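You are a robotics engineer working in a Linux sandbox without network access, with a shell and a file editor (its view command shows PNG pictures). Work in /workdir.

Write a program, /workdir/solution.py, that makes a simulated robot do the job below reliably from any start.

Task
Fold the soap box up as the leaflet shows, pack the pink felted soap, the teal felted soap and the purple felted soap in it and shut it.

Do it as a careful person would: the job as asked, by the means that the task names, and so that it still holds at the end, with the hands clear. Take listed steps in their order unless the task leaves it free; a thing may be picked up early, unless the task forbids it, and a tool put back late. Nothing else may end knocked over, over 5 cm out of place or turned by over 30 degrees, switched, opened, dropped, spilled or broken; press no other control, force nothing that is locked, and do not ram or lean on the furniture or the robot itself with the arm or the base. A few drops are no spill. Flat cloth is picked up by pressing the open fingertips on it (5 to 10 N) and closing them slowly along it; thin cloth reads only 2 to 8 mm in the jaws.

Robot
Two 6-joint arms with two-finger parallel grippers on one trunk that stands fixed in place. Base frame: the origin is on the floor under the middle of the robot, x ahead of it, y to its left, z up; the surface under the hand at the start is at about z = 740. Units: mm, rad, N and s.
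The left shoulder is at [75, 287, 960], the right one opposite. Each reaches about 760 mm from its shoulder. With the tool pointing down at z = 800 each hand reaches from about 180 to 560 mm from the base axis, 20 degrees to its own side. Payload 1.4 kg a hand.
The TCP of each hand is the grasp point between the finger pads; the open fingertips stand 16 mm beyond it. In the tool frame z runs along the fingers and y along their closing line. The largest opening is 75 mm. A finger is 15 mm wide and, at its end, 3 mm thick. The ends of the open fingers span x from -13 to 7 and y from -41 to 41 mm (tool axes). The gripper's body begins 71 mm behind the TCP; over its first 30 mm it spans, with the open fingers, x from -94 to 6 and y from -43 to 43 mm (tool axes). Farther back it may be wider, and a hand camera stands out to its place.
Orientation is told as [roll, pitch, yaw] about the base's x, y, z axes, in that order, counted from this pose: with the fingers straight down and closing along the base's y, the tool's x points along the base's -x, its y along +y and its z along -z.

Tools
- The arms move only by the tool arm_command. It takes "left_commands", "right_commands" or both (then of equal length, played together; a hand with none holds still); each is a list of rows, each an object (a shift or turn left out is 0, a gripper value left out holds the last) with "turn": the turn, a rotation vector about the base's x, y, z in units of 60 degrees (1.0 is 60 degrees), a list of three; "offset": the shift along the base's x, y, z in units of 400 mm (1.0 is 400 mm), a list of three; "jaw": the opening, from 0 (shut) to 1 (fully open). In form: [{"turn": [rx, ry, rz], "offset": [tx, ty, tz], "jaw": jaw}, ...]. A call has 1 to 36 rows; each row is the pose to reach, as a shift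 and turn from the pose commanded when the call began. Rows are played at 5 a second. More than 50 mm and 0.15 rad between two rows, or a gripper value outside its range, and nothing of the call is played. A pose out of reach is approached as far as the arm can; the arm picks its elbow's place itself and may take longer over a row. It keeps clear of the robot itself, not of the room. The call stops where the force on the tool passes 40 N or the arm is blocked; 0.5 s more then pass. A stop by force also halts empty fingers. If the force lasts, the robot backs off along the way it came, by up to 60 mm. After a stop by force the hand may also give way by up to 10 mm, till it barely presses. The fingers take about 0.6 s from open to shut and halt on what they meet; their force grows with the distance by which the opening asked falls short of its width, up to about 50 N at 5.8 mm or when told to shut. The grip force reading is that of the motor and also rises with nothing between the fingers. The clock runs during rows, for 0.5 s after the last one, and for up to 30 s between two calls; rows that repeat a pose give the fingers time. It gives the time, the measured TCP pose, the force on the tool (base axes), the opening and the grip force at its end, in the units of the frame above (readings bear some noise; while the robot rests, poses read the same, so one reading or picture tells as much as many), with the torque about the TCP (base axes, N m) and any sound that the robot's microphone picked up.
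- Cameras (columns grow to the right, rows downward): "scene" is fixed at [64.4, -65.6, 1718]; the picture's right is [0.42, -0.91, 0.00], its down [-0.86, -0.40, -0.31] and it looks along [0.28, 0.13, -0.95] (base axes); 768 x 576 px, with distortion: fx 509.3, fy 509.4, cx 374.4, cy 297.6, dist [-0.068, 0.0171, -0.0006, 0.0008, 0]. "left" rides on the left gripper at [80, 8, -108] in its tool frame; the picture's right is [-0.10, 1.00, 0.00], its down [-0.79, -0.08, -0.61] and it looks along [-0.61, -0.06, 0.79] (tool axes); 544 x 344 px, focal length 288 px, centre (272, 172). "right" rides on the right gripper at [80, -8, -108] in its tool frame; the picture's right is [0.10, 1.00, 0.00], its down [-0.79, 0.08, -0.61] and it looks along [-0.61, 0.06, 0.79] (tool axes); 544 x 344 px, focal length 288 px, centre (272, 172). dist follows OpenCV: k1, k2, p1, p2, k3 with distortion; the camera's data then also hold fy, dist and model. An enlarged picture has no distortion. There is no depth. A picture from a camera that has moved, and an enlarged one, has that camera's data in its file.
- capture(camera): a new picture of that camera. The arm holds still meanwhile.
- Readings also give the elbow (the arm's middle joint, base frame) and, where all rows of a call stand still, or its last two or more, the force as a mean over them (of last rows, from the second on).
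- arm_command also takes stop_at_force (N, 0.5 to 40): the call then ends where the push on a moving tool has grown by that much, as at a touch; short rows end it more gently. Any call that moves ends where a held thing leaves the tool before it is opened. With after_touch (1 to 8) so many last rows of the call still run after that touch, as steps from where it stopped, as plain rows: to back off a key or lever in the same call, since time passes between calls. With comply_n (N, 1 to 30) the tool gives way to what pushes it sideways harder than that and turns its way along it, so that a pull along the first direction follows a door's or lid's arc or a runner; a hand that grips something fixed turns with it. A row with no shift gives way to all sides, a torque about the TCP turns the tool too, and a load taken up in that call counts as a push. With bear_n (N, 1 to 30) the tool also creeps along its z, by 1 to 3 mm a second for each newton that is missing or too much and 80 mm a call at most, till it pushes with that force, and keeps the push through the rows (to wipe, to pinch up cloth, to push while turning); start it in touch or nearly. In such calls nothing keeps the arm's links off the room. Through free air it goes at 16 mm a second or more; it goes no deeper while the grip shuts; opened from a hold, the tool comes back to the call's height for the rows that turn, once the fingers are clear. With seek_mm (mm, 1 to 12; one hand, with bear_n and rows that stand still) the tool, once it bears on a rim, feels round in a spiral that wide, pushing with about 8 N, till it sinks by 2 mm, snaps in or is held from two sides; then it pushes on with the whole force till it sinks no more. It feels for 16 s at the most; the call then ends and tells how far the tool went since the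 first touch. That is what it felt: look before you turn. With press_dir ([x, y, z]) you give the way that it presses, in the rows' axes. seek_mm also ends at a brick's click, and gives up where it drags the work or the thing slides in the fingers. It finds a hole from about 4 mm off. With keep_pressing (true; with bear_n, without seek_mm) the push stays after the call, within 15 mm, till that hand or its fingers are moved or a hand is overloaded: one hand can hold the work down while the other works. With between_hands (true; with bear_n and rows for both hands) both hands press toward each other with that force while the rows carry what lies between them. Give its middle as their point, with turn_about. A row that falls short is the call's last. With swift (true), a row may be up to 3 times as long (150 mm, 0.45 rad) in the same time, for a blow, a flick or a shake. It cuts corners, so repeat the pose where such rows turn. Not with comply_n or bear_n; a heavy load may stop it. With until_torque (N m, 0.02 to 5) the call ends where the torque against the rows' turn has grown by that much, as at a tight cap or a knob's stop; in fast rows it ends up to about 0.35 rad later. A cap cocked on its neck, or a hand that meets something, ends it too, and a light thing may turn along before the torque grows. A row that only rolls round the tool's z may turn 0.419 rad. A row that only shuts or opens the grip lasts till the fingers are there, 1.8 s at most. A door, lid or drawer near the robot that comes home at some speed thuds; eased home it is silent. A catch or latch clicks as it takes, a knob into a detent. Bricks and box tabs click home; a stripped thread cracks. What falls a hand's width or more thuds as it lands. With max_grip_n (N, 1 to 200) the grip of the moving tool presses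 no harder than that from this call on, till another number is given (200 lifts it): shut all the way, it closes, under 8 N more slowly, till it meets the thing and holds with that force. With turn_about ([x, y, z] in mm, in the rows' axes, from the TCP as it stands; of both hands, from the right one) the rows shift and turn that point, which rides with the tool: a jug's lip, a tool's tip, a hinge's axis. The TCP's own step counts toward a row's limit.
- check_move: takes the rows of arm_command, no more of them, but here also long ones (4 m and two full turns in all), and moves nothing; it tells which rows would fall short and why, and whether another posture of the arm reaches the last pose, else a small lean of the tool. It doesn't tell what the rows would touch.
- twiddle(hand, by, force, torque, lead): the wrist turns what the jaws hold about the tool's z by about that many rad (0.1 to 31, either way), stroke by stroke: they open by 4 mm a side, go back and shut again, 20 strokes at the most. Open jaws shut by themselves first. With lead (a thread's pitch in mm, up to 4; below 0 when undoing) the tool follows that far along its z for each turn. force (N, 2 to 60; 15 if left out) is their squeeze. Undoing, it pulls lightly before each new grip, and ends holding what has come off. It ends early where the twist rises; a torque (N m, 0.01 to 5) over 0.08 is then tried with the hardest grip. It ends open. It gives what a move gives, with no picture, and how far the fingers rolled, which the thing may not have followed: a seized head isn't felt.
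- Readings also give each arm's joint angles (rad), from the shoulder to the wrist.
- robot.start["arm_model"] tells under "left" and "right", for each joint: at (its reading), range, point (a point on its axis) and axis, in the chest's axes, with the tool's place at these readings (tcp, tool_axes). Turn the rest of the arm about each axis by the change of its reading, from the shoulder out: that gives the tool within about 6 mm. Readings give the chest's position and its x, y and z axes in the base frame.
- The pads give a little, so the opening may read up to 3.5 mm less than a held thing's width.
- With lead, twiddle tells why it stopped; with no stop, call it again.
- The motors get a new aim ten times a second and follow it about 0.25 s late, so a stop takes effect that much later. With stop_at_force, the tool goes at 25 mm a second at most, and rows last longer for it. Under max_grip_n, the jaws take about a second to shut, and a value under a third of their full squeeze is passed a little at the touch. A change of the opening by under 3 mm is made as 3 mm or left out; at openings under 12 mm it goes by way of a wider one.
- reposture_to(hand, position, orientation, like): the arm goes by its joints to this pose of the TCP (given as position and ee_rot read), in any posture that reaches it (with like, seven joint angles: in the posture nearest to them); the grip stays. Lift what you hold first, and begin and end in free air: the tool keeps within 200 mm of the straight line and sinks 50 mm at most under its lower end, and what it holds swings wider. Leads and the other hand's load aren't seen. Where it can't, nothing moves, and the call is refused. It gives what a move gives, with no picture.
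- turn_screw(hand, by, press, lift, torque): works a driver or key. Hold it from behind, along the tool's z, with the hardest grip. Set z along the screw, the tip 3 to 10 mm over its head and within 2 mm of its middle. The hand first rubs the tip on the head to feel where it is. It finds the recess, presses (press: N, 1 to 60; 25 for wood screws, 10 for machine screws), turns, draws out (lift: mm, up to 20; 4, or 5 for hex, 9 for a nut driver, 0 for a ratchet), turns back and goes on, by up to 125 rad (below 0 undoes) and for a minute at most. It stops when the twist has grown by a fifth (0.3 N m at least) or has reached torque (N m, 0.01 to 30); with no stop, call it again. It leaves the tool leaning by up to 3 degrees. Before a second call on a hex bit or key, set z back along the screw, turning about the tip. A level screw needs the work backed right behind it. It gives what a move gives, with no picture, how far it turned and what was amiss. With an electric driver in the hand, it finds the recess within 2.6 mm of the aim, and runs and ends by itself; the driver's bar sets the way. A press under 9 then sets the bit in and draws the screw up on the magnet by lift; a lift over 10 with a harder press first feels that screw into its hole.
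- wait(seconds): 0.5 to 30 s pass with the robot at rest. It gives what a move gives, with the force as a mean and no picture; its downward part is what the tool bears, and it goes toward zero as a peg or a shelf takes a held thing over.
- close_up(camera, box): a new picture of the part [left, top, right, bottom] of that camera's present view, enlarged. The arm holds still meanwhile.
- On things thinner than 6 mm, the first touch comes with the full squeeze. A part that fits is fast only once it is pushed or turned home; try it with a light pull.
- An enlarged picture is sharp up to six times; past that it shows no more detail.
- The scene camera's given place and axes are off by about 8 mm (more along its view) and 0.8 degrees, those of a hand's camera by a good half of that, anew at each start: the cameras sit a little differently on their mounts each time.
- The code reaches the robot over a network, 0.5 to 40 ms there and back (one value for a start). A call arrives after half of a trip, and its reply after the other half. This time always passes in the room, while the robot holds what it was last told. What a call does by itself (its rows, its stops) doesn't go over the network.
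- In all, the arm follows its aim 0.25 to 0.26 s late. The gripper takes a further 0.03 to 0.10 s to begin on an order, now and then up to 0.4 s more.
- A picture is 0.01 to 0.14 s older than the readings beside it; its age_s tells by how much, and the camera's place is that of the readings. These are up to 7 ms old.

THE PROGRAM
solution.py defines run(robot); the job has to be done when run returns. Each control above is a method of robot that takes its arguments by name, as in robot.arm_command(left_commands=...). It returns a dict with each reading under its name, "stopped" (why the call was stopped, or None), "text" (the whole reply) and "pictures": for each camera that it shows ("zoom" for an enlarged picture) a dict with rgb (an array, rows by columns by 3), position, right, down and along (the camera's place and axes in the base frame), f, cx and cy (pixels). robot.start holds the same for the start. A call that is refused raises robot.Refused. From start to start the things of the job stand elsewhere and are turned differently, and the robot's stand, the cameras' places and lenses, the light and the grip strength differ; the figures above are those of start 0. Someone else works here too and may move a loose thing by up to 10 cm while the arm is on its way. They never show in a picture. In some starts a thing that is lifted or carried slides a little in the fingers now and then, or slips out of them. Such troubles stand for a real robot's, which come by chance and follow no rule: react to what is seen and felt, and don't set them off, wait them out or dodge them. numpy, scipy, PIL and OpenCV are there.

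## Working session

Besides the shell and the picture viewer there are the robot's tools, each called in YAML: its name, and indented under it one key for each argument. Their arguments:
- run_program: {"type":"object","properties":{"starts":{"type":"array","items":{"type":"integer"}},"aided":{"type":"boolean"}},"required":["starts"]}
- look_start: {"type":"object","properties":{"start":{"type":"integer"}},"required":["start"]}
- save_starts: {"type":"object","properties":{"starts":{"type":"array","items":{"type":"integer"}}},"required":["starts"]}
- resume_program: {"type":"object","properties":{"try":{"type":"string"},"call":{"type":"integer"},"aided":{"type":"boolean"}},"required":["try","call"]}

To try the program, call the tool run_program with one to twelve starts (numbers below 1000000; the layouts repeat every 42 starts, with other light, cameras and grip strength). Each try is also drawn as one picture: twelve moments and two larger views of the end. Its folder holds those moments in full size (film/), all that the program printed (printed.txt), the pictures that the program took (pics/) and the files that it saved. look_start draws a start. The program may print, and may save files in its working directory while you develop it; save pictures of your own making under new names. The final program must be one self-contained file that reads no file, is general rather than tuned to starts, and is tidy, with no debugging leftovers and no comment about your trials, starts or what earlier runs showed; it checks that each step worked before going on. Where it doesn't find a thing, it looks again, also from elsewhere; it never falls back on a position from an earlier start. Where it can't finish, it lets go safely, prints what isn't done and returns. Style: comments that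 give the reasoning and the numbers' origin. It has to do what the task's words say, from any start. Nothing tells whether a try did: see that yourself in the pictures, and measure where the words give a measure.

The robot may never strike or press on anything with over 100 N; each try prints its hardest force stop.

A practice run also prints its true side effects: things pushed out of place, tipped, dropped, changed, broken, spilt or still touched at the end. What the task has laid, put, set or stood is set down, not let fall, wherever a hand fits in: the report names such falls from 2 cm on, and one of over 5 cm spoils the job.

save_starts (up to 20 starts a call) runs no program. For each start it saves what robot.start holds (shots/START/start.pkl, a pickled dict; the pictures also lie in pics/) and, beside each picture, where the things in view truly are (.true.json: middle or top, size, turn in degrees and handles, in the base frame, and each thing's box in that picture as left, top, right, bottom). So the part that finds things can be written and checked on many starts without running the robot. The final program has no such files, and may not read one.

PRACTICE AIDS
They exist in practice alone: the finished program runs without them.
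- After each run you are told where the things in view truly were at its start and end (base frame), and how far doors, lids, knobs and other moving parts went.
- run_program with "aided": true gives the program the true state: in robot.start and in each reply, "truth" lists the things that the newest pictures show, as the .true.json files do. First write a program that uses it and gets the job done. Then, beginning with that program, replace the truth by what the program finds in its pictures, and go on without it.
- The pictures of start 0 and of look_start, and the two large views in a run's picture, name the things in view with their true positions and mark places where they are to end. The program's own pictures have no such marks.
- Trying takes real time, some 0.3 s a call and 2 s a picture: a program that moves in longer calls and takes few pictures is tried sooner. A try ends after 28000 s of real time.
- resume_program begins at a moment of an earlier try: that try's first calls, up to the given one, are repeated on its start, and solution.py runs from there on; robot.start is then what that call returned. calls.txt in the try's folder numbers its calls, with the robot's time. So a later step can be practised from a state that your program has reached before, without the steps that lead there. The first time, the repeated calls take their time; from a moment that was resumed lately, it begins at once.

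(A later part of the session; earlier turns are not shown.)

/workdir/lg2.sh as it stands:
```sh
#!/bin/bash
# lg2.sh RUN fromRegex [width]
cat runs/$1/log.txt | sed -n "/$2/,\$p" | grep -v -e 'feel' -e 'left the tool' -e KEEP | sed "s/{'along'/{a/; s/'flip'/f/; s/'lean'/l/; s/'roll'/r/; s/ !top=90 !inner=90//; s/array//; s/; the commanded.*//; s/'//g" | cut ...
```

```bash
cd /workdir; ./lg2.sh 102_start61 'STEP 11' 200 | tail -60; cat src/a_geom.py | sed -n 60,259p
```

```text
  soap teal 59.1 [436.9 188.8] 82.5 expected [434.9 184.8] 83.4 [([438.0, 189.0, 830.0], 82.0)]
  soap teal 66.4 [443.7 183.7] 82.5 expected [437.7 181.7] 83.4 [([445.0, 185.0, 754.0], 83.0)]
  spots (79, ([438., -90.]), 755) (60, array([443., 183.]), 755) (73, array([413., 258.]), 755)
plan the pink soap 10.2 right {f: -1, l: 26, rolls: (0, 0), turned: 180}
  soap pink 76.5 [437. -92.] 162.5 expected [438. -90.] 160.0 [([439.0, -92.0, 755.0], 161.0)]
990   seen 405 216 -7  !FBE=102 0.90 | (408 216 -7) 
  soap pink 56.9 [365.6 189.4] 85.0 expected [367.6 187.4] 83.4 [([369.0, 190.0, 836.0], -98.0)]
  soap pink 59.1 [367.3 204.5] 80.0 expected [367.3 191.5] 83.4 [([365.0, 192.0, 754.0], -98.0)]
  spots (73, ([ 695., -305.]), 755) (60, array([443., 183.]), 755) (73, array([413., 257.]), 755)
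plan the pink soap 19.2 right [37, 1]
  soap pink 0.0 [ 475. -525.] 160.0 expected [ 695. -305.] 135.0 [([365.0, 192.0, 754.0], -98.0)]
  spots (76, ([364., 191.]), 755) (60, array([443., 183.]), 755) (73, array([413., 257.]), 755)
plan the pink soap 19.6 left {f: 1, l: 0, rolls: (0, 0), turned: 0}
  soap pink 76.6 [360. 189.] 82.5 expected [364. 191.] 82.5 [([365.0, 192.0, 754.0], -98.0)]
1018   seen 405 215 -7  !FBE=102 0.88 | (408 216 -7) 
  soap pink 72.6 [367.  193.8] 82.5 expected [366.  192.8] 83.4 [([369.0, 194.0, 836.0], -97.0)]
  soap pink 77.2 [368.6 189.9] 82.5 expected [366.6 189.9] 83.4 [([371.0, 190.0, 754.0], -97.0)]
  spots (74, ([370., 190.]), 755) (60, array([442., 185.]), 755) (74, array([412., 257.]), 755)
STEP 12 shutting the lid
print 14.4 [ 11.6 -38.9]
plan the lid 20.2 left {a: 0, f: 1, l: 0, r: 35}
plan the flap 20.1 right {a: 0, f: 1, l: 28, r: 35}
1039   seen 408 215 -7 lid=71 !FBE=102 0.75 | (408 216 -7) back=90 lid=70
1051 stop [52.7 92.8] [-22.4  93. ] (408 216 -7) 
1054 in 9 [79.4 94.5] [29.3 88.7] (408 219 -7) NBE=90 back=85 FBE=90 flap=112 lid=72
1056 down [72.7 71.5] [24.7 56. ] (409 220 -7) flap=114 lid=83
1060 home [68.6 58.4] [-6.5 56.1] (409 220 -7) back=90 flap=32 lid=86
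print 47.1 [ 8.2 86.5]
1068   seen 406 219 -6 back=50 lid=51 flap=53 !NBE=99 !FBE=102 0.90 | (409 220 -6) back=50 flap=53 lid=51
plan the lid 20.2 left {a: 0, f: 1, l: 0, r: 35}
plan the flap 19.7 right {a: 0, f: 1, l: 28, r: 35}
1074   seen 412 205 -6 lid=38 !NBE=99 !back=90 !FBE=102 !flap=53 0.46 | (413 190 -6) NBE=114 back=68 FBE=114 flap=103 lid=60 FW=92
MISHAP 1074 the box is not as expected
1083   seen 415 217 -6 back=92 lid=13 flap=39 !FBE=102 0.58 | (413 190 -6) NBE=95 flap=66 lid=53
print 76.5 [ 8.6 50.2]
plan the lid 20.2 left {a: 0, f: 1, l: 0, r: 35}
plan the flap 14.0 right {a: 0, f: 1, l: 28, r: 35}
1090   seen 415 215 -14 lid=40 !back=90 !flap=39 0.25 | (403 160 -14) back=42 FBE=100 flap=104 lid=75
MISHAP 1090 the box is not as expected
1099   seen 409 192 -14 back=89 lid=70 flap=39  0.52 | (403 159 -14) flap=66 lid=51
print 34.6 [11.  71.8]
1101   seen 404 183 -14 back=79 lid=15 flap=91  0.62 | (403 159 -14) 
plan the lid 20.2 left {a: 0, f: 1, l: 0, r: 35}
plan the flap 26.4 right {a: 0, f: 1, l: 15, r: 35}
1107   seen 409 189 -18 lid=46 !back=90 !flap=91 0.27 | (393 134 -19) NBE=99 back=53 FBE=103 flap=115 lid=69
MISHAP 1107 the box is not as expected
1116   seen 401 162 -19 back=92 lid=9 flap=46  0.61 | (392 134 -19) NBE=95 flap=67
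print 57.7 [ 9.9 54.2]
plan the lid 9.4 left {a: 0, f: 1, l: 0, r: 35}
plan the flap 42.7 right {a: 0, f: 1, l: 15, r: 35}
1123   seen 383 135 -25 lid=26 !back=90 !flap=46 0.50 | (371 108 -28) back=42 FBE=98 flap=112 lid=72 FW=90
MISHAP 1123 the box is not as expected
1132   seen 384 136 -28 back=88 lid=85 flap=46  0.54 | (371 107 -27) 
print 47.2 [10.6 68.6]
1134   seen 385 135 -27 back=91 lid=7 flap=47  0.61 | (371 107 -27) 
plan the lid 5.8 left {a: 0, f: 1, l: -10, r: 35}
plan the flap 32.9 right {a: 0, f: 1, l: 0, r: 35}
1140   seen 386 134 -28 lid=72 !back=90 !flap=47 0.07 | (295 120 -40) back=36 flap=109 lid=75
MISHAP 1140 the box is not as expected
GIVEUP the box is not as expected

def rotvec(R):
    return Rotation.from_matrix(R).as_rotvec()


def aim(along, closing):
    """Tool axes for fingers that point `along` and close as near to `closing` as that allows."""
    z = unit(along)
    y = unit(closing - z * (z @ closing))
    return np.c_[np.cross(y, z), y, z]


# ---------------------------------------------------------------- the arms
# Link lengths and ranges are those of robot.start["arm_model"], without its locked third joint.

SIDE = {"left": -1, "right": 1}
DOWN = np.diag([-1.0, 1, -1])
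Q_MIN = vec(-2.583, -1.536, 0.035, -1.536, 0.035, -2.059)
Q_MAX = vec(3.019, 2.059, 3.054, 1.536, 3.107, 2.059)
Q_SQUARE = vec(0, 0, np.pi / 2, np.pi / 2, np.pi / 2, 0)
WRIST_TO_TCP = vec(44, 0, 166.3)
# An arm's errors are six joint offsets, and the shift and turn of its shoulder. The robot's own readings
# and commands know of none; all else goes by what the cameras have found out so far.
NO_ERRORS = np.zeros(12)
KNOWN_ERRORS = dict.fromkeys(HANDS, NO_ERRORS)


def shoulder(hand):
    return vec(60, -300 * SIDE[hand], 960)


def links(hand, q, errors=None):
    """Place and axes of the six links; the last is the tool."""
    errors = KNOWN_ERRORS[hand] if errors is None else errors
    s, d = SIDE[hand], q + errors[:6] - Q_SQUARE
    R1 = rot(errors[9:12]) @ rot(EZ * s * d[0])
    R2 = R1 @ rot(EY * d[1])
    R3 = R2 @ rot(EY * d[2])
    R4 = R3 @ rot(EY * d[3])
    R5 = R4 @ rot(-EX * s * d[4])
    R6 = R5 @ rot(-EZ * s * d[5]) @ DOWN
    p1 = shoulder(hand) + errors[6:9]
    p2 = p1 + R1 @ [20, 0, 0]
    p3 = p2 + R2 @ [0, 0, 264]
    p4 = p3 + R3 @ [245, 0, 60]
    p5 = p4 + R4 @ [0, 0, -74]
    return [(p1, R1), (p2, R2), (p3, R3), (p4, R4), (p5, R5), (p5 + R6 @ WRIST_TO_TCP, R6)]


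def forward(hand, q, errors=None):
    return links(hand, q, errors)[5]


def inverse(hand, p, R):
    """Joint angles (elbow up) for a tool pose, or None beyond the arm's length."""
    s, errors = SIDE[hand], KNOWN_ERRORS[hand]
    stand = rot(errors[9:]).T
    w = stand @ (p - R @ WRIST_TO_TCP - shoulder(hand) - errors[6:9])
    swing = np.arctan2(w[1], w[0])
    Q = rot(-EZ * swing) @ stand @ R @ DOWN
    pitch = np.arctan2(Q[0, 2], Q[2, 2])
    x = np.hypot(w[0], w[1]) - 20 + 74 * np.sin(pitch)
    z = w[2] + 74 * np.cos(pitch)
    k = (264 ** 2 + x * x + z * z - 245 ** 2 - 60 ** 2) / (2 * 264 * np.hypot(x, z))
    if abs(k) > 1:
        return None
    upper = np.arctan2(x, z) - np.arccos(k)
    fore = np.arctan2(x - 264 * np.sin(upper), z - 264 * np.cos(upper)) - np.arctan2(245, 60)
    lean, roll = np.arcsin(np.clip(-Q[1, 2], -1, 1)), np.arctan2(Q[1, 0], Q[1, 1])
    return Q_SQUARE - errors[:6] + [s * swing, upper, fore - upper, pitch - fore, -s * lean, -s * roll]


def joint_room(q):
    """Radians to the nearest end of a joint's range."""
    return -1.0 if q is None else min((q - Q_MIN).min(), (Q_MAX - q).min())


def jacobian(hand, q, point, errors=None):
    """Motion (mm, rad) of a point that rides with the tool, for each radian of each joint."""
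    L, s = links(hand, q, errors), SIDE[hand]
    axes = np.array([s * L[0][1][:, 2], L[1][1][:, 1], L[2][1][:, 1], L[3][1][:, 1],
                     -s * L[4][1][:, 0], -s * L[4][1][:, 2]])
    pivots = np.array([L[i][0] for i in (0, 1, 2, 3, 4, 4)])
    return np.c_[np.cross(axes, point - pivots), axes].T


def error_effects(hand, q, point, errors):
    """Motion of a point that rides with the tool, for each of the arm's errors."""
    stand = np.eye(6)
    stand[:3, 3:] = np.cross(np.eye(3), point - shoulder(hand)).T
    return np.c_[jacobian(hand, q, point, errors), stand]


# ---------------------------------------------------------------- the blank
# Box frame: origin under the middle of the base, u (x) to the far side wall, v (y) to the lid.
# The outline was measured in enlarged pictures of the flat blank.

CARD = 2.7
HALF = 86.5
WALL = 47.0


def mirrored(outline):
    return [(-u, v) for u, v in outline[::-1]]


def symmetric(half):
    return half + mirrored(half)


# name: parent, a point on the crease, the crease's axis (folding up is positive), outline.
# The base has no crease of its own, but it may rock on its back edge.
PANELS = {
    "base": (None, (0, HALF), (-1, 0), symmetric([(HALF, -HALF), (HALF, HALF)])),
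    "front": ("base", (0, -HALF), (-1, 0), symmetric([(88, -133.5), (88, -HALF)])),
    "top": ("front", (0, -133.5), (-1, 0), symmetric([(84, -140.5), (84, -133.5)])),
    "inner": ("top", (0, -140.5), (-1, 0),
              symmetric([(31, -185), (32, -188), (63, -188), (64, -185), (80.6, -185), (83.8, -140.5)])),
    "back": ("base", (0, HALF), (1, 0), symmetric([(86, HALF), (86, 133.5)])),
    "lid": ("back", (0, 133.5), (1, 0), symmetric([(82, 133.5), (82, 295.5), (76.5, 297)])),
    "flap": ("lid", (0, 297), (1, 0), symmetric([(76.5, 297), (65.5, 334)])),
}
for _name, _s in (("far", 1), ("near", -1)):
    _own = (lambda outline: outline) if _s > 0 else mirrored
    PANELS[_name] = ("base", (HALF * _s, 0), (0, -_s),
                     _own([(HALF, -83.2), (133.4, -83.2), (133.4, 83.2), (HALF, 83.2)]))
    PANELS[_name + " front ear"] = (_name, (0, -83.2), (-1, 0), _own(
        [(89.3, -83.2), (89.3, -142.9), (121.4, -142.9), (131.4, -122.5), (131.4, -83.2)]))
    PANELS[_name + " back ear"] = (_name, (0, 83.2), (1, 0), _own(
        [(89.3, 83.2), (131.4, 83.2), (131.4, 117.5), (121, 137.1), (89.3, 137.1)]))
    PANELS[_name + " wing"] = ("lid", (82 * _s, 0), (0, -_s), _own(
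        [(82, 138.4), (90.5, 140.4), (99, 146.3), (106.2, 154.6), (112.9, 166), (120.7, 182),
         (120.7, 273.3), (82, 288.5)]))
NAMES = list(PANELS)


def lineage(name):
    """The creases between the table and a panel."""
    return lineage(PANELS[name][0]) + [name] if name else []


def inside(outline, x):
    """Which of the points x lie in the polygon."""
    a = np.asarray(outline, float)
    b = np.roll(a, -1, 0)
    u, v = x[:, :1], x[:, 1:2]
    rise = np.where(b[:, 1] == a[:, 1], 1e-9, b[:, 1] - a[:, 1])
    crossed = ((a[:, 1] > v) != (b[:, 1] > v)) & (u < a[:, 0] + (v - a[:, 1]) * (b[:, 0] - a[:, 0]) / rise)
    return crossed.sum(1) % 2 == 1


class Box:
    """Where the blank lies and how far each crease is folded (degrees)."""

    def __init__(self, xy, yaw, angles=None):
        self.xy, self.yaw = vec(*xy), float(yaw)
        self.angles = dict.fromkeys(NAMES, 0.0) | (angles or {})

    def changed(self, angles=None):
        return Box(self.xy, self.yaw, self.angles | (angles or {}))

    @property
    def R(self):
        return turn(EZ, self.yaw)

    def world(self, x):
        return np.asarray(x, float) @ self.R.T + [*self.xy, TABLE]

    def local(self, x):
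        return (np.asarray(x, float) - [*self.xy, TABLE]) @ self.R

    def placed(self):
        """For each panel, the turn and shift that take its flat coordinates into the base frame."""
        out = {}
        for name, (parent, point, axis, _) in PANELS.items():
            R, pivot = turn([*axis, 0], self.angles[name]), vec(*point, CARD / 2)
            Rp, tp = out[parent] if parent else (self.R, vec(*self.xy, TABLE))
            out[name] = Rp @ R, Rp @ (pivot - R @ pivot) + tp
        return out

    def point(self, name, u, v):
        """Box coordinates of the point of a panel that lay at u, v in the flat blank."""
        R, t = self.placed()[name]
        return self.local(R @ [u, v, CARD / 2] + t)


def panel_grid(name):
    corners = np.array(PANELS[name][3], float)
    axes = [np.linspace(lo + 0.5, hi - 0.5, int((hi - lo) / 14) + 2) for lo, hi in zip(corners.min(0), corners.max(0))]
    grid = np.array(list(itertools.product(*axes)))
    grid = np.vstack([grid[inside(corners, grid)], corners])
    return np.c_[grid, np.full(len(grid), CARD / 2)]


PANEL_GRIDS = {name: panel_grid(name) for name in NAMES}


def card_points(box, names=NAMES):
    placed = box.placed()
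    return np.vstack([PANEL_GRIDS[n] @ placed[n][0].T + placed[n][1] for n in names])
```

```bash
cd /workdir; cat src/d_move.py
```

```text
# ---------------------------------------------------------------- moving

# N m per radian by which a joint falls short of its command, and the degrees that friction eats.
STIFFNESS = vec(76, 76, 76, 9, 9, 9)
FRICTION = np.radians([0.25, 0.6, 0.5, 0.3, 0.25, 0.25])
TIP = 16.0
# The way a hand's camera looks, in tool axes.
SIGHT = vec(-0.61, 0, 0.79)
OTHER = dict(zip(HANDS, HANDS[::-1]))


def beads(a, b, radius, count):
    return [[*(vec(*a) + (vec(*b) - a) * f), radius] for f in np.linspace(0, 1, count)]


@functools.cache
def link_spheres(hand, opening):
    y = opening / 2
    tool = beads([-20, 0, -115], [80, -8 * SIDE[hand], -108], 10, 6)
    tool += [[90, -8 * SIDE[hand], -120, 22], [-80, 0, -110, 20]]
    for x in (-12, -44, -78):
        tool += beads([x, -28, -82], [x, 28, -82], 21, 3) + beads([x, -y - 10, -62], [x, y + 10, -62], 19, 2)
    for k in (-1, 1):
        tool += [[-3, k * (y + 1), 8, 8], [-5, k * (y + 3), -10, 11], [-8, k * (y + 6), -32, 15],
                 [-32, k * (y + 6), -35, 16]]
    return [np.array(shape) for shape in (
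        beads([0, 0, 0], [0, 0, 264], 42, 6),
        beads([0, 0, 0], [50, 0, 60], 48, 2) + beads([60, 0, 60], [215, 0, 60], 36, 5),
        beads([0, 0, 0], [35, 0, 0], 44, 2) + beads([62, 0, -40], [80, 0, -76], 42, 2),
        beads([0, 0, 0], [0, 0, -60], 38, 3), tool)]


def arm_spheres(hand, q, opening=75):
    """Spheres (x, y, z, radius) that fill an arm; from the 14th on the hand, the last eight its fingers."""
    shapes = link_spheres(hand, round(opening))
    spheres = np.vstack(shapes)
    spheres[:, :3] = np.vstack([s[:, :3] @ R.T + p for s, (p, R) in zip(shapes, links(hand, q)[1:])])
    return spheres


def body_room(spheres):
    """Distance of wrist and hand from where the controller stops them before the robot's own body."""
    s = spheres[13:]
    return (s[:, 0] - s[:, 3] - np.where(s[:, 2] - s[:, 3] < 880, 160, 135)).min()


def gap(a, b):
    """Least distance between two sets of spheres."""
    return (cdist(a[:, :3], b[:, :3]) - a[:, 3:] - b[:, 3]).min(initial=1000)


def card_spheres(box, without=None, names=NAMES):
    """The raised parts of these panels as small spheres, without one panel and what hangs on it."""
    x = card_points(box, [name for name in names if without not in lineage(name)])
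    x = x[x[:, 2] > TABLE + 6]
    return np.c_[x, np.full(len(x), 2.0)]


class Pose:
    """The tool point `at` lies at x, with tool axes R, and pushes with `force`; all in the base frame."""

    def __init__(self, x, R, at=(0, 0, TIP), force=(0, 0, 0)):
        self.x, self.R, self.at, self.force = vec(*x), R, vec(*at), vec(*force)

    def shifted(self, by, force=(0, 0, 0)):
        return Pose(self.x + by, self.R, self.at, force)

    def withdrawn(self, back, up=0):
        return self.shifted(EZ * up - self.R[:, 2] * back)

    def pushing(self, force=(0, 0, 0)):
        return Pose(self.x, self.R, self.at, force)

    def toward(self, other, f):
        start = self.x + self.R @ (other.at - self.at)
        return Pose(start + (other.x - start) * f, rot(rotvec(other.R @ self.R.T) * f) @ self.R, other.at,
                    self.force + (other.force - self.force) * f)

    def joints(self, hand):
        return inverse(hand, self.x - self.R @ self.at, self.R)

    def command(self, hand):
        """The joints are springs: aiming past the pose by torque over stiffness gives the force."""
        q = self.joints(hand)
        if q is None:
            raise Mishap("a pose is out of reach")
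        return q + jacobian(hand, q, self.x)[:3].T @ self.force / 1000 / STIFFNESS if self.force.any() else q


class Rig:
    """The robot, moved in true places."""

    def __init__(self, robot):
        self.robot, self.reading = robot, robot.start
        self.believe(Belief())
        self.sent, self.asked, self.lead, self.goal = {}, {}, {}, {}
        self.holding, self.unsure, self.seated, self.gains = {}, {}, {}, {}
        self.flattened, self.heard, self.fresh, self.mishaps, self.futile = set(), "", None, 0, Counter()
        self.jaw = {h: self.opening(h) for h in HANDS}
        # Until the leaflet is found, it is taken to stand as near as it can without touching the blank.
        self.fixtures, self.bare, self.home = leaflet_spheres(Spot(0, (550, 200), 0)), False, None
        self.resume()
        self.scene = self.view("scene", robot.start["pictures"]["scene"])
        self.parks = {h: self.parking(h) for h in HANDS}

    def believe(self, belief):
        self.belief = belief
        KNOWN_ERRORS.update({hand: belief.arm_errors(hand) for hand in HANDS})

    @property
    def box(self):
        return self.belief.box

    def parking(self, hand):
        """Joint angles with the arm swung aside, as little as leaves the bench in the scene camera's sight."""
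        bench = self.scene.project(vec(*itertools.product(range(220, 700, 30), range(-380, 560, 30), [TABLE])))

        def aside(swing):
            R = turn(EZ, -swing * SIDE[hand])
            return inverse(hand, shoulder(hand) + R @ [230, 0, 40], R @ DOWN)

        def cost(swing):
            self.scene.cover(arm_spheres(hand, aside(swing)))
            return (~self.scene.shows(bench)).sum() + swing / 5

        return aside(min((52, 80, 105, 130), key=cost))

    def resume(self):
        """Rows count from the last command, which a stop replaces: an absolute move makes it known again."""
        for h in HANDS:
            for tries_left in (2, 1, 0):
                q = np.clip(self.read_joints(h), Q_MIN + 0.04, Q_MAX - 0.04)
                p, R = forward(h, q, NO_ERRORS)
                try:
                    self.reading = self.robot.reposture_to(
                        hand=h, position=p.tolist(), orientation=Rotation.from_matrix(R @ DOWN).as_euler("xyz").tolist(),
                        like=np.insert(q, 2, 0).tolist())
                    break
                except self.robot.Refused:
                    if not tries_left:
                        raise
                    self.reading = self.robot.arm_command(**{h + "_commands": [{"offset": [0, 0, k / 80]} for k in range(7)]})
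            self.sent[h], self.asked[h], self.lead[h] = q, q, np.zeros(6)
            self.goal[h] = Pose(*forward(h, q), at=(0, 0, 0))

    def read_joints(self, hand):
        return np.array(self.reading[hand + "_joint angles"])[[0, 1, 3, 4, 5, 6]]

    def flex(self, hand):
        """Under load the links give by a further 8 % of what the motors give, which no reading shows."""
        return 0.08 * (self.read_joints(hand) - self.asked[hand])

    def joints(self, hand):
        return self.read_joints(hand) + self.flex(hand)

    def pose(self, hand, at=(0, 0, TIP)):
        p, R = forward(hand, self.joints(hand))
        return Pose(p + R @ at, R, at)

    def push(self, hand, at):
        """The force at a tool point that would explain how far it has stayed behind its command."""
        q = self.joints(hand)
        J = jacobian(hand, q, self.pose(hand, at).x)[:3]
        return 1000 * np.linalg.solve(J / STIFFNESS @ J.T, J @ (self.asked[hand] - q))

    def opening(self, hand):
        return self.reading[hand + "_gripper_width"]

    def spheres(self, hand):
        return arm_spheres(hand, self.joints(hand), self.opening(hand))

    def view(self, camera, picture):
        arm = (self.read_joints(camera), self.flex(camera)) if camera in HANDS else ()
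        view = View(picture, camera, self.gains.get(camera, 1), BENCH["edge"], *arm)
        view.correct(self.belief.state)
        view.cover(np.vstack([self.spheres(h) for h in HANDS]))
        return view

    def look(self, camera):
        return self.view(camera, self.robot.capture(camera=camera)["pictures"][camera])

    def overview(self):
        """The scene camera's picture, enlarged round the card."""
        self.scene.correct(self.belief.state)
        px = self.scene.project(card_points(self.box))
        part = np.clip([px.min(0) - 18, px.max(0) + 18], 0, self.scene.tan.shape[::-1]).astype(int)
        return self.view("scene", self.robot.close_up(camera="scene", box=part.ravel().tolist())["pictures"]["zoom"])

    def observe(self, *hands, mm=20, deg=5):
        """Finds the box again, and the creases that are `unsure`, with the scene camera and these hands'."""
        views = [self.overview(), *map(self.look, hands)]
        belief = self.belief.followed(views, self.unsure, mm, deg)
        found, total = agreement(belief.box, views)
        seen(self, views, belief, found / (total + 1))  #D
        if found < 0.5 * total + 10:
            raise Mishap("the box is not as expected")
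        self.believe(belief)
        self.unsure = {}

    def play(self, paths, jaws=None, again=3):
        """Plays joint angles for one or both hands, and openings: a row for each, or more if it is far."""
        jaws, rows, self.fresh = jaws or {}, [], None
        origin = dict(self.sent)
        for i, ends in enumerate(zip(*paths.values())):
            last, count = dict(self.sent), 1
            for h, q in zip(paths, ends):
                self.command(h, q)
                # A row may be 50 mm and 0.15 rad long.
                fine = [forward(h, q, NO_ERRORS) for q in np.linspace(last[h], self.sent[h], 5)]
                for (p0, R0), (p1, R1) in zip(fine, fine[1:]):
                    size = max(np.linalg.norm(p1 - p0) / 42, np.linalg.norm(rotvec(R1 @ R0.T)) / 0.125)
                    count = max(count, int(4 * size) + 1)
            rows += [(i, {h: last[h] + (self.sent[h] - last[h]) * (k + 1) / count for h in paths}) for k in range(count)]
        for first in range(0, len(rows), 36):
            call = {h + "_commands": [] for h in paths}
            for h in paths:
                p0, R0 = forward(h, rows[first - 1][1][h] if first else origin[h], NO_ERRORS)
                for i, joints in rows[first:first + 36]:
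                    p, R = forward(h, joints[h], NO_ERRORS)
                    row = {"offset": ((p - p0) / 400).tolist(), "turn": (rotvec(R @ R0.T) / (np.pi / 3)).tolist()}
                    call[h + "_commands"].append(row | ({"jaw": float(np.clip(jaws[h][i] / 75, 0, 1))} if h in jaws else {}))
            trouble = self.send(**call)
            if trouble:
                # A panel that turns between the fingers counts as a thing that has left them: go on from there.
                slip = re.search(r"row (\d+).*left the tool", trouble)
                if not (slip and again):
                    raise Mishap("a move was cut short")
                i = rows[min(first + int(slip.group(1)), len(rows)) - 1][0]
                return self.play({h: paths[h][i:] for h in paths}, {h: jaws[h][i:] for h in jaws}, again - 1)

    def send(self, tool="arm_command", **call):
        """Makes a call; returns its text if it was cut short."""
        try:
            self.reading = getattr(self.robot, tool)(**call)
        except self.robot.Refused:
            self.resume()
            raise
        text = self.reading["text"]
        self.heard += "".join(re.findall("heard:.*", text))
        if self.reading["stopped"] or "out of reach" in text:
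            self.resume()
            return text

    def command(self, hand, q):
        """Notes the joint angles to send. A joint stays behind by its friction, so they lead by that much."""
        lead = self.lead[hand]
        self.lead[hand] = lead + np.clip(2 * (q - self.asked[hand]), np.minimum(-FRICTION - lead, 0),
                                         np.maximum(FRICTION - lead, 0))
        self.sent[hand] = np.clip(q + self.lead[hand], Q_MIN + 0.01, Q_MAX - 0.01)
        self.asked[hand] = self.sent[hand] - self.lead[hand]

    def follow(self, hand, steps, jaws=None):
        """Plays one row for each pose and opening.

        If the other hand holds the card down, it answers most of every level push with the opposite one.
        """
        paths, hold = {hand: steps}, self.holding.get(OTHER[hand])
        if hold:
            paths[OTHER[hand]] = [hold.pushing(hold.force - step.force * [0.7, 0.7, 0]) for step in steps]
        if jaws is not None:
            self.jaw[hand] = jaws[-1]
        self.together(paths, None if jaws is None else {hand: jaws})

    def together(self, paths, jaws=None):
        self.play({h: [step.command(h) for step in steps] for h, steps in paths.items()}, jaws)
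        self.goal |= {h: steps[-1] for h, steps in paths.items()}
        trace(self, paths)  #D

    def move(self, hand, *poses, speed=12, rate=4, jaw=None):
        """Straight moves through the poses, at most `speed` mm and `rate` degrees a row."""
        steps = []
        for start, pose in zip((self.goal[hand], *poses), poses):
            (p0, R0), (p1, R1) = forward(hand, start.command(hand)), forward(hand, pose.command(hand))
            turned = np.degrees(np.linalg.norm(rotvec(R1 @ R0.T)))
            count = int(max(np.linalg.norm(p1 - p0) / speed, turned / rate)) + 1
            steps += [start.toward(pose, (k + 1) / count) for k in range(count)]
        self.follow(hand, steps, None if jaw is None else np.linspace(self.jaw[hand], jaw, len(steps) + 1)[1:])

    def grip(self, hand, opening, force=200, rows=3):
        """Works the fingers alone and returns their opening."""
        self.jaw[hand] = opening = float(np.clip(opening, 0, 75))
        if "passed its limit" in (self.send(**{hand + "_commands": [{"jaw": opening / 75}] * rows}, max_grip_n=force) or ""):
            raise Mishap("the fingers have jammed")
        trace(self, [hand])  #D
        return self.opening(hand)

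    def wait(self, seconds):
        if self.send("wait", seconds=seconds):
            raise Mishap("a hand was overloaded")

    def settle(self, hand, within=0.8):
        """In free air: adds to the command what the joints have fallen short by."""
        goal = self.goal[hand]
        for _ in range(4):
            if np.linalg.norm(self.pose(hand, goal.at).x - goal.x) < within:
                return
            short = self.asked[hand] - self.joints(hand)
            self.lead[hand] = np.clip(self.lead[hand] + short, -3 * FRICTION, 3 * FRICTION)
            self.play({hand: [self.asked[hand]]})
        if np.linalg.norm(self.pose(hand, goal.at).x - goal.x) > 12:
            self.resume()
            raise Mishap("a hand does not get to its place")

    def feel(self, hand):
        """The hand bears on a known height. That corrects the arm's model, and with it the force."""
        goal = self.goal[hand]
        felt = self.pose(hand, goal.at).x
        error = goal.x[2] - felt[2]
        log('   feel', hand[0], error)  #D
        if abs(error) < 14:
            self.belief.learn_height(hand, error_effects(hand, self.joints(hand), felt, KNOWN_ERRORS[hand])[2], error)
            self.believe(self.belief)
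            if abs(error) > 2:
                self.follow(hand, [goal] * 2)

    def clearance(self, hand, q, obstacles, opening=75):
        """Distance of an arm from the robot's trunk, the obstacles and a floor as high as the soaps and baskets."""
        s = arm_spheres(hand, q, opening)
        low = s[13:][s[13:, 2] - s[13:, 3] < 900]
        return min((s[:, 2] - s[:, 3]).min() - TABLE - 35, (low[:, 0] - low[:, 3]).min(initial=1000) - 130,
                   gap(s, obstacles))

    def obstacles(self, hand, carrying=False):
        """A soap stands out from the fingers, so with one the card counts as thicker."""
        return np.vstack([self.fixtures, card_spheres(self.box) + [0, 0, 0, 14 * carrying],
                          self.spheres(OTHER[hand]) + [0, 0, 0, 12]])

    def park(self, *hands):
        for hand in hands or HANDS:
            if abs(self.asked[hand] - self.parks[hand]).max() > 0.2:
                self.travel(hand, self.parks[hand])

    def travel(self, hand, target, jaw=None, carrying=False):
        """Goes by the joints to a pose or joint angles, round whatever is in the way.

        The fingers stay narrow among things: they shut as soon as they are clear, and open only at the end.
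        """
        end = target.joints(hand) if isinstance(target, Pose) else target
        if joint_room(end) < 0:
            raise Mishap("a pose is out of reach")
        obstacles, dice = self.obstacles(hand, carrying), np.random.default_rng(self.mishaps)

        def room(q):
            return self.clearance(hand, q, obstacles, self.opening(hand)) if joint_room(q) >= 0 else -1000

        def shifted(q, by, back=0):
            p, R = forward(hand, q)
            return inverse(hand, p + by - R[:, 2] * back, R)

        def way_out(q):
            """Small steps from a tight place, each the one that gains the most room."""
            way = [q]
            while room(q) < 24 and len(way) < 14:
                q = max([shifted(q, EZ * 10), shifted(q, 0, 10), *(q + dice.normal(0, 0.018, (30, 6)))], key=room)
                if room(q) <= room(way[-1]):
                    break
                way.append(q)
            return way

        first, last = way_out(np.clip(self.joints(hand), Q_MIN, Q_MAX)), way_out(end)[::-1]
        a, b = first[-1], last[0]
        need = min(20, room(a) - 4, room(b) - 4)

        def free(a, b):
            return all(room(q) >= need for q in np.linspace(a, b, int(abs(b - a).max() / 0.05) + 2)[1:-1])

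        def routes():
            yield []
            for height in (40, 90, 150):
                yield [shifted(a, EZ * height), shifted(b, EZ * height)]
            for k in range(600):
                up = [shifted(q, EZ * dice.uniform(0, 120) + dice.normal(0, 25, 3), dice.uniform(0, 60)) for q in (a, b)]
                middle = (a + b) / 2 + dice.normal(0, 0.35, 6) - [0, 0.3, 0, 0, 0, 0] if k % 8 else self.parks[hand]
                yield [up[0] if k % 3 else a, middle, up[1] if k % 5 else b]

        for route in routes():
            stops = [a, *route, b]
            if all(joint_room(q) > 0.03 and room(q) >= need for q in route) and all(map(free, stops, stops[1:])):
                break
        else:
            raise Mishap("there is no free way for the " + hand + " arm")
        path, jaws = [*first[1:], *route, *last], None
        if jaw is not None and abs(jaw - self.jaw[hand]) > 1:
            k, rest = (len(first) - 1, a) if jaw < self.jaw[hand] else (len(path), end)
            path[k:k] = [rest] * 4
            jaws = {hand: [self.jaw[hand]] * (k + 1) + [jaw] * (len(path) - k - 1)}
            self.jaw[hand] = jaw
        self.play({hand: path}, jaws)
        self.goal[hand] = target if isinstance(target, Pose) else Pose(*forward(hand, end), at=(0, 0, 0))
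```

```bash
cd /workdir; cat src/e_plan.py
```

```text
# ---------------------------------------------------------------- choosing the arms' places

ENOUGH = 12
LEANS = (0, 15, -15, 28, -28)
# The x at which the bench begins, once it has been seen.
BENCH = {"edge": 0}
Plan = namedtuple("Plan", "margin hand site partners")


def ease(hand, poses, obstacles, opening=75, floor=0):
    """How well an arm can take these poses: the least of its margins, each scaled to millimetres."""
    joints = [pose.joints(hand) for pose in poses]
    if min(map(joint_room, joints)) < 0:
        return -1000, None
    margins, shapes = [], []
    for pose, q in zip(poses, joints):
        loaded, s = pose.command(hand), arm_spheres(hand, q, opening)
        # The arm is 516 mm long to the wrist when the elbow reads 0.24; it needs 2 mm of that to spare.
        spare = 516 * (1 - np.cos((min(q[2], loaded[2]) - 0.24) / 2)) - 2
        margins += [200 * (min(joint_room(loaded), joint_room(q)) - 0.03), 2 * spare,
                    body_room(arm_spheres(hand, loaded, opening) if pose.force.any() else s),
                    (s[:-8, 2] - s[:-8, 3]).min() - TABLE - floor, gap(s[:-8], obstacles)]
        if pose.force[2] < -8:
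            margins.append(pose.x[0] - BENCH["edge"] - 8)
        shapes.append(s)
    return min(margins), shapes


def choose(options, poses, obstacles, opening=75, partners=(), floor=0):
    """The best of the options (cost, hand, site), judged by the `poses` that a site asks for.

    All of the hand but its fingers has to stay `floor` mm above the table.
    """
    best, top = Plan(-1000, None, None, ()), -1000
    for cost, hand, site in sorted(options, key=lambda option: option[0]):
        if ENOUGH - cost <= top:
            break
        margin, shapes = ease(hand, poses(site), obstacles, opening, floor)
        helpers = []
        for partner in partners:
            if margin - cost > max(top, -30):
                room, press = partner.beside(shapes)
                margin = min(margin, room)
                helpers.append(press)
        if len(helpers) == len(partners) and min(margin, ENOUGH) - cost > top:
            best, top = Plan(margin, hand, site, helpers), min(margin, ENOUGH) - cost
    return best


def feasible(plan, what):
    log('plan', what, plan.margin, plan.hand, *map(brief, (plan.site, *plan.partners)))  #D
    if plan.margin < -6:
        raise Mishap("the arms have no room for " + what)
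    return plan


def viewpoints(rig, hand, target):
    """Poses that show a place to the hand's camera from 300 mm, in the order of the wrist's roll."""
    obstacles, found = rig.obstacles(hand), []
    for tilt, way, spin in np.random.default_rng(rig.mishaps).uniform(0, [40, 360, 360], (700, 3)):
        R = aim(level(way) * sin(tilt) - EZ * cos(tilt), level(spin))
        sight = R @ SIGHT
        pose = Pose(target - 300 * sight, R, (80, 0, -108))
        q = pose.joints(hand)
        if sight[2] < -0.75 and joint_room(q) > 0.15 and rig.clearance(hand, q, obstacles) > 40:
            found.append((q[5] * SIDE[hand], pose))
    return [pose for _, pose in sorted(found, key=lambda pair: pair[0])]


def lowest_corner(R):
    """A fingertip is 14 mm wide: of a leaning one, only a corner touches."""
    return -7 * np.sign(round(R[2, 0], 1))


class Press:
    """Fingertips that press down on a spot of the box. The hand tilts toward `away`; it closes along `spin`."""

    def __init__(self, spot, tilt, away, spin):
        self.spot, self.tilt, self.away, self.spin = spot, tilt, away, spin

    def axes(self, box):
        return box.R @ aim(-EZ * cos(self.tilt) - level(self.away) * sin(self.tilt), level(self.spin))

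    def pose(self, box, press=0, up=0, pull=0):
        R = self.axes(box)
        return Pose(box.world(self.spot) + EZ * up, R, (lowest_corner(R), 0, TIP), pull - EZ * press)


def presses(spots, tilts, aways):
    return [Press(*way) for way in itertools.product(spots, tilts, aways, range(0, 360, 30))]


class Clamp:
    """The fingers pinch a standing side wall at half its height, and hold it 2 degrees short of upright."""

    def __init__(self, hinge):
        self.hinge = hinge

    def pose(self, box, press=0, up=0):
        return self.hinge.tip(box, (-1, 26 + up), -2, 0, 0, (0, -press))


class Partner:
    """Ways for the other hand to press meanwhile; each is worked out only when it is asked for.

    Its fingers may touch only the panels in `touching`.
    """

    def __init__(self, hand, box, fixtures, ways, press, touching=(), during=slice(None)):
        self.hand, self.box, self.ways, self.press, self.during = hand, box, ways, press, during
        self.obstacles, self.known = np.vstack([fixtures, card_spheres(box)]), {}
        self.untouched = card_spheres(box, names=[name for name in NAMES if name not in touching])

    def beside(self, shapes):
        """The margin and the way that suit best beside the working arm."""
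        best, worker = (-1000, None), np.vstack(shapes[self.during])
        for way in self.ways:
            if way not in self.known:
                poses = [way.pose(self.box, self.press), way.pose(self.box, 0, 50)]
                margin, own = ease(self.hand, poses, self.obstacles, 0)
                if own:
                    margin = min(margin, gap(own[0][-8:], self.untouched) + ENOUGH)
                self.known[way] = margin, own
            margin, own = self.known[way]
            if margin > best[0]:
                best = max(best, (min(margin, gap(own[0], worker) - 10), way), key=lambda pair: pair[0])
                if best[0] >= ENOUGH:
                    break
        return best


def base_holder(hand, box, fixtures, floor=CARD):
    """The left hand holds the base at its back, leaning to the left; the right one the other way round."""
    s = -SIDE[hand]
    spots = [(u, 30 * s, floor) for u in (0, -35, 35)]
    return Partner(hand, box, fixtures, presses(spots, (30, 42, 18), (90 * s, 60 * s, 120 * s)), 18)


class Hinge:
    """Poses astride a crease whose parent lies on the table, `along` mm from the box's middle.

    Places and forces are told as (inward of the crease, up). The hand's top rolls inward, for prising
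    by `roll`; it may lean along the crease, and `flip` tells which finger is the inner one.
    """

    def __init__(self, name, along, flip, lean=0, roll=35):
        _, point, axis, _ = PANELS[name]
        self.name, self.along, self.flip, self.lean, self.roll = name, along, flip, lean, roll
        self.axis = vec(*axis, 0)
        self.out = np.cross(EZ, self.axis)
        self.origin = vec(*point, 0) + abs(self.axis) * along

    def end(self):
        """The panel that has the free edge, and that edge's distance from the crease in the flat blank."""
        steps = np.arange(0.25, 60, 0.5)
        line = (self.origin + steps[:, None] * self.out)[:, :2]
        return max(((n, steps[inside(PANELS[n][3], line)].max(initial=0) + 0.25) for n in NAMES), key=lambda e: e[1])

    def place(self, x):
        """Inward and up for a point in box coordinates."""
        return vec((self.origin - x) @ self.out, x[2])

    def edge(self, box):
        """How far out the free edge stands, and at what angle."""
        name, width = self.end
        inward, up = self.place(box.point(name, *(self.origin + self.out * width)[:2]))
        return -inward, np.degrees(np.arctan2(up - CARD / 2, -inward))

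    def tip(self, box, place, roll, opening=0, finger=-1, force=(0, 0), lean=None):
        """The inner (-1) or the outer (1) fingertip is at this place and pushes with this force."""
        R = box.R @ turn(self.axis, roll) @ turn(self.out, self.lean if lean is None else lean)
        R = R @ aim(-EZ, self.out * self.flip)
        return Pose(box.world(self.origin - self.out * place[0] + EZ * place[1]), R,
                    (lowest_corner(R), finger * self.flip * opening / 2, TIP),
                    EZ * force[1] - box.R @ self.out * force[0])

    def pose(self, box, inward, up, roll, opening, press=0, share=0, shove=0):
        """The inner fingertip is at this place; the outer one bears this `share` of the press."""
        pose = self.tip(box, (inward, up), roll, opening, -1, (shove, -press))
        aside = EY * self.flip * opening * share
        return Pose(pose.x + pose.R @ aside, pose.R, pose.at + aside, pose.force)

    def above(self, box):
        return self.pose(box, 30, 110, -3, 75)

    def felt(self, rig, hand, finger=-1):
        """Where a fingertip really is."""
        return self.place(rig.box.local(rig.pose(hand, (0, finger * self.flip * rig.opening(hand) / 2, TIP)).x))


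def hinges(name, hands, alongs=(0,), leans=LEANS, rolls=(35,)):
    return [(abs(lean) / 4 + abs(along - alongs[0]) / 20 + (35 - roll) / 2 + (flip < 0) / 2, hand,
             Hinge(name, along, flip, lean, roll))
            for hand, along, flip, lean, roll in itertools.product(hands, alongs, (1, -1), leans, rolls)]


def heading(angle):
    """Inward and up along a panel that has risen by this angle."""
    return vec(-cos(angle), sin(angle))
```

```bash
cd /workdir; grep -n "^def \|^class \|^[A-Z_]* =" src/f_fold.py; sed -n '/^def fold_back/,$p' src/f_fold.py
```

```text
5:def hover(rig, hand, pose, mm=20):
15:def look_again(rig, hand, place, unsure):
23:def draw_out(rig, hand, opening=None, back=30, up=25):
33:def hold_down(rig, hand, way, press=18):
44:def pinch(rig, hand):
50:def clamp(rig, hand, way):
58:def between(low, high):
64:def overhang(box):
76:def part_way(a, b, f):
80:def drag(rig, target, side):
99:def slide(rig, target):
116:def best_place(rig, margin, top, yaws):
138:def make_room(rig, margin):
162:ALONGS = (dict.fromkeys(("near", "far"), (0, -30, 30, -60, 60)) | dict.fromkeys(("near wing", "far wing"), (215, 200, 235))
166:def prise(rig, hand, hinge):
198:def stand_up(rig, hand, hinge):
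211:def bend(rig, hand, hinge, height, roll):
221:def overbend(rig, hand, hinge):
226:def flattening(hinge, box, goal):
242:def flatten(rig, hand, hinge, goal):
264:def plan_stroke(box, fixtures, name, stroke, plain=False, futile=Counter()):
281:def work_panel(rig, name, stroke, *arguments):
299:def prise_up(rig, name, angle):
309:def fold_upright(rig, name):
324:def fold_sides(rig):
338:class Sweep(Press):
361:def plan_ear(box, fixtures, name):
378:def fold_ear(rig, name):
413:FRONT = ("front", "top", "inner")
415:FRONT_STATES = ([(0, top, 0) for top in between(0, 45)] + [(front, 12, 18) for front in between(0, 72)]
421:ROLL = [(25, 55, 56, 3.5), (25, 45, 51, 2.5), (26, 30, 44, 2), (27, 15, 38, 2), (27, 5, 33, 3), (24, 0, 26, 4.5),
423:LOCKED = dict.fromkeys(FRONT + ("near", "far", "near front ear", "far front ear"), 90)
426:def carry_front(hinge, box, depth, count=20):
432:def on_front(hinge, box, height, roll, opening, force=(0, 0), outside=1.4):
437:class Ridge(Press):
449:RIDGES = [Ridge(*way) for way in itertools.product((73, -66), (25, 35, 15, 43), range(30, 151, 15), range(0, 360, 20))]
450:RIDGES = sorted((way for way in RIDGES if way.across > 0.55 and way.slope < 0.32), key=lambda way: way.slope - way.across / 2)
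453:def plan_front(box, fixtures):
463:def raise_front(rig, hinge):
472:def roll_front(rig, hinge):
521:def lock_front(rig, ridge):
562:def fold_front(rig):
596:LID = 163.5
597:BACK = ("back", "lid")
600:def by_flap(hinge, box, depth, back, lid, roll, force=0):
606:def lid_arc(hinge, box, depth, end, force, count):
612:def plan_lift(box, fixtures, ends, bent, floor=CARD):
623:def plan_back(box, fixtures):
627:def fold_back(rig):
650:def plan_flap(box, fixtures, floor=CARD):
655:def lid_height(box):
659:def fold_flap(rig, floor=CARD):
def fold_back(rig):
    """Carries the back wall up by the lid's flap, to crease it, and lays the lid down again for its wings."""
    prise_up(rig, "flap", 22)
    make_room(rig, lambda box, fixtures: plan_back(box, fixtures).margin)
    _, hand, (hinge, end), (holder,) = feasible(plan_back(rig.box, rig.fixtures), "the back wall")
    hover(rig, hand, hinge.above(rig.box))
    hold_down(rig, "right", holder)
    rig.unsure = {BACK: [(a, a / 4) for a in between(3, 60)], ("flap",): between(9, 84)}
    poses = lid_arc(hinge, rig.box, stand_up(rig, hand, hinge) - 1, end, 1.2, 30)
    rig.move(hand, *poses, speed=20)
    rig.wait(3)
    truth(rig, 'back up', 'scene')  #D
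    if rig.opening(hand) < 0.8:
        raise Mishap("the flap has slipped from the fingers")
    rig.move(hand, *(pose.pushing(-0.3 * pose.force) for pose in poses[::-1]), speed=20)
    # Laid flat, the crease springs back by about 5 degrees.
    rig.belief.angles |= {"back": 5.5, "lid": -1}
    del rig.unsure[BACK]
    draw_out(rig, hand, 56)
    draw_out(rig, "right", back=40)
    hover(rig, hand, hinge.above(rig.box))


def plan_flap(box, fixtures, floor=CARD):
    # The hand rolls with the lid, so that the flap keeps its 72 degrees.
    return plan_lift(box, fixtures, [(back, back / 8, back * 9 / 8 - 18) for back in (75, 65, 55)], 40, floor)


def lid_height(box):
    return box.point("lid", 0, 297)[2]


def fold_flap(rig, floor=CARD):
    """Bends the flap in and lifts the lid by it, so that it stays high enough for a finger to get under it.

    The flap is left at about 74 degrees: its spring against the front wall is what keeps the lid shut.
    """
    for _ in range(3):
        if lid_height(rig.box) > 22 and rig.box.angles["flap"] > 55:
            return
        prise_up(rig, "flap", 22)
        make_room(rig, room_to_finish)
        _, hand, (hinge, end), (holder,) = feasible(plan_flap(rig.box, rig.fixtures, floor), "the lid")
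        hover(rig, hand, hinge.above(rig.box))
        hold_down(rig, "right", holder, 18 if floor < 5 else 10)
        rig.unsure = {BACK: [(a, lid) for a in between(0, 60) for lid in (a / 8, a / 2)], ("flap",): between(30, 90)}
        height = stand_up(rig, hand, hinge)
        bend(rig, hand, hinge, height, 40)
        rig.belief.angles["flap"] = 74
        poses = lid_arc(hinge, rig.box, height - 1, end, 0.8, 16)
        rig.move(hand, *poses, speed=20)
        rig.wait(6)
        truth(rig, 'lid up', 'scene')  #D
        rig.move(hand, *poses[:6:-1], poses[6].pushing(), speed=20)
        draw_out(rig, hand, 40, 50, 0)
        draw_out(rig, "right", back=40)
        rig.park()
        rig.observe()
    if lid_height(rig.box) < 18:
        raise Mishap("the lid does not stay off the table")
```

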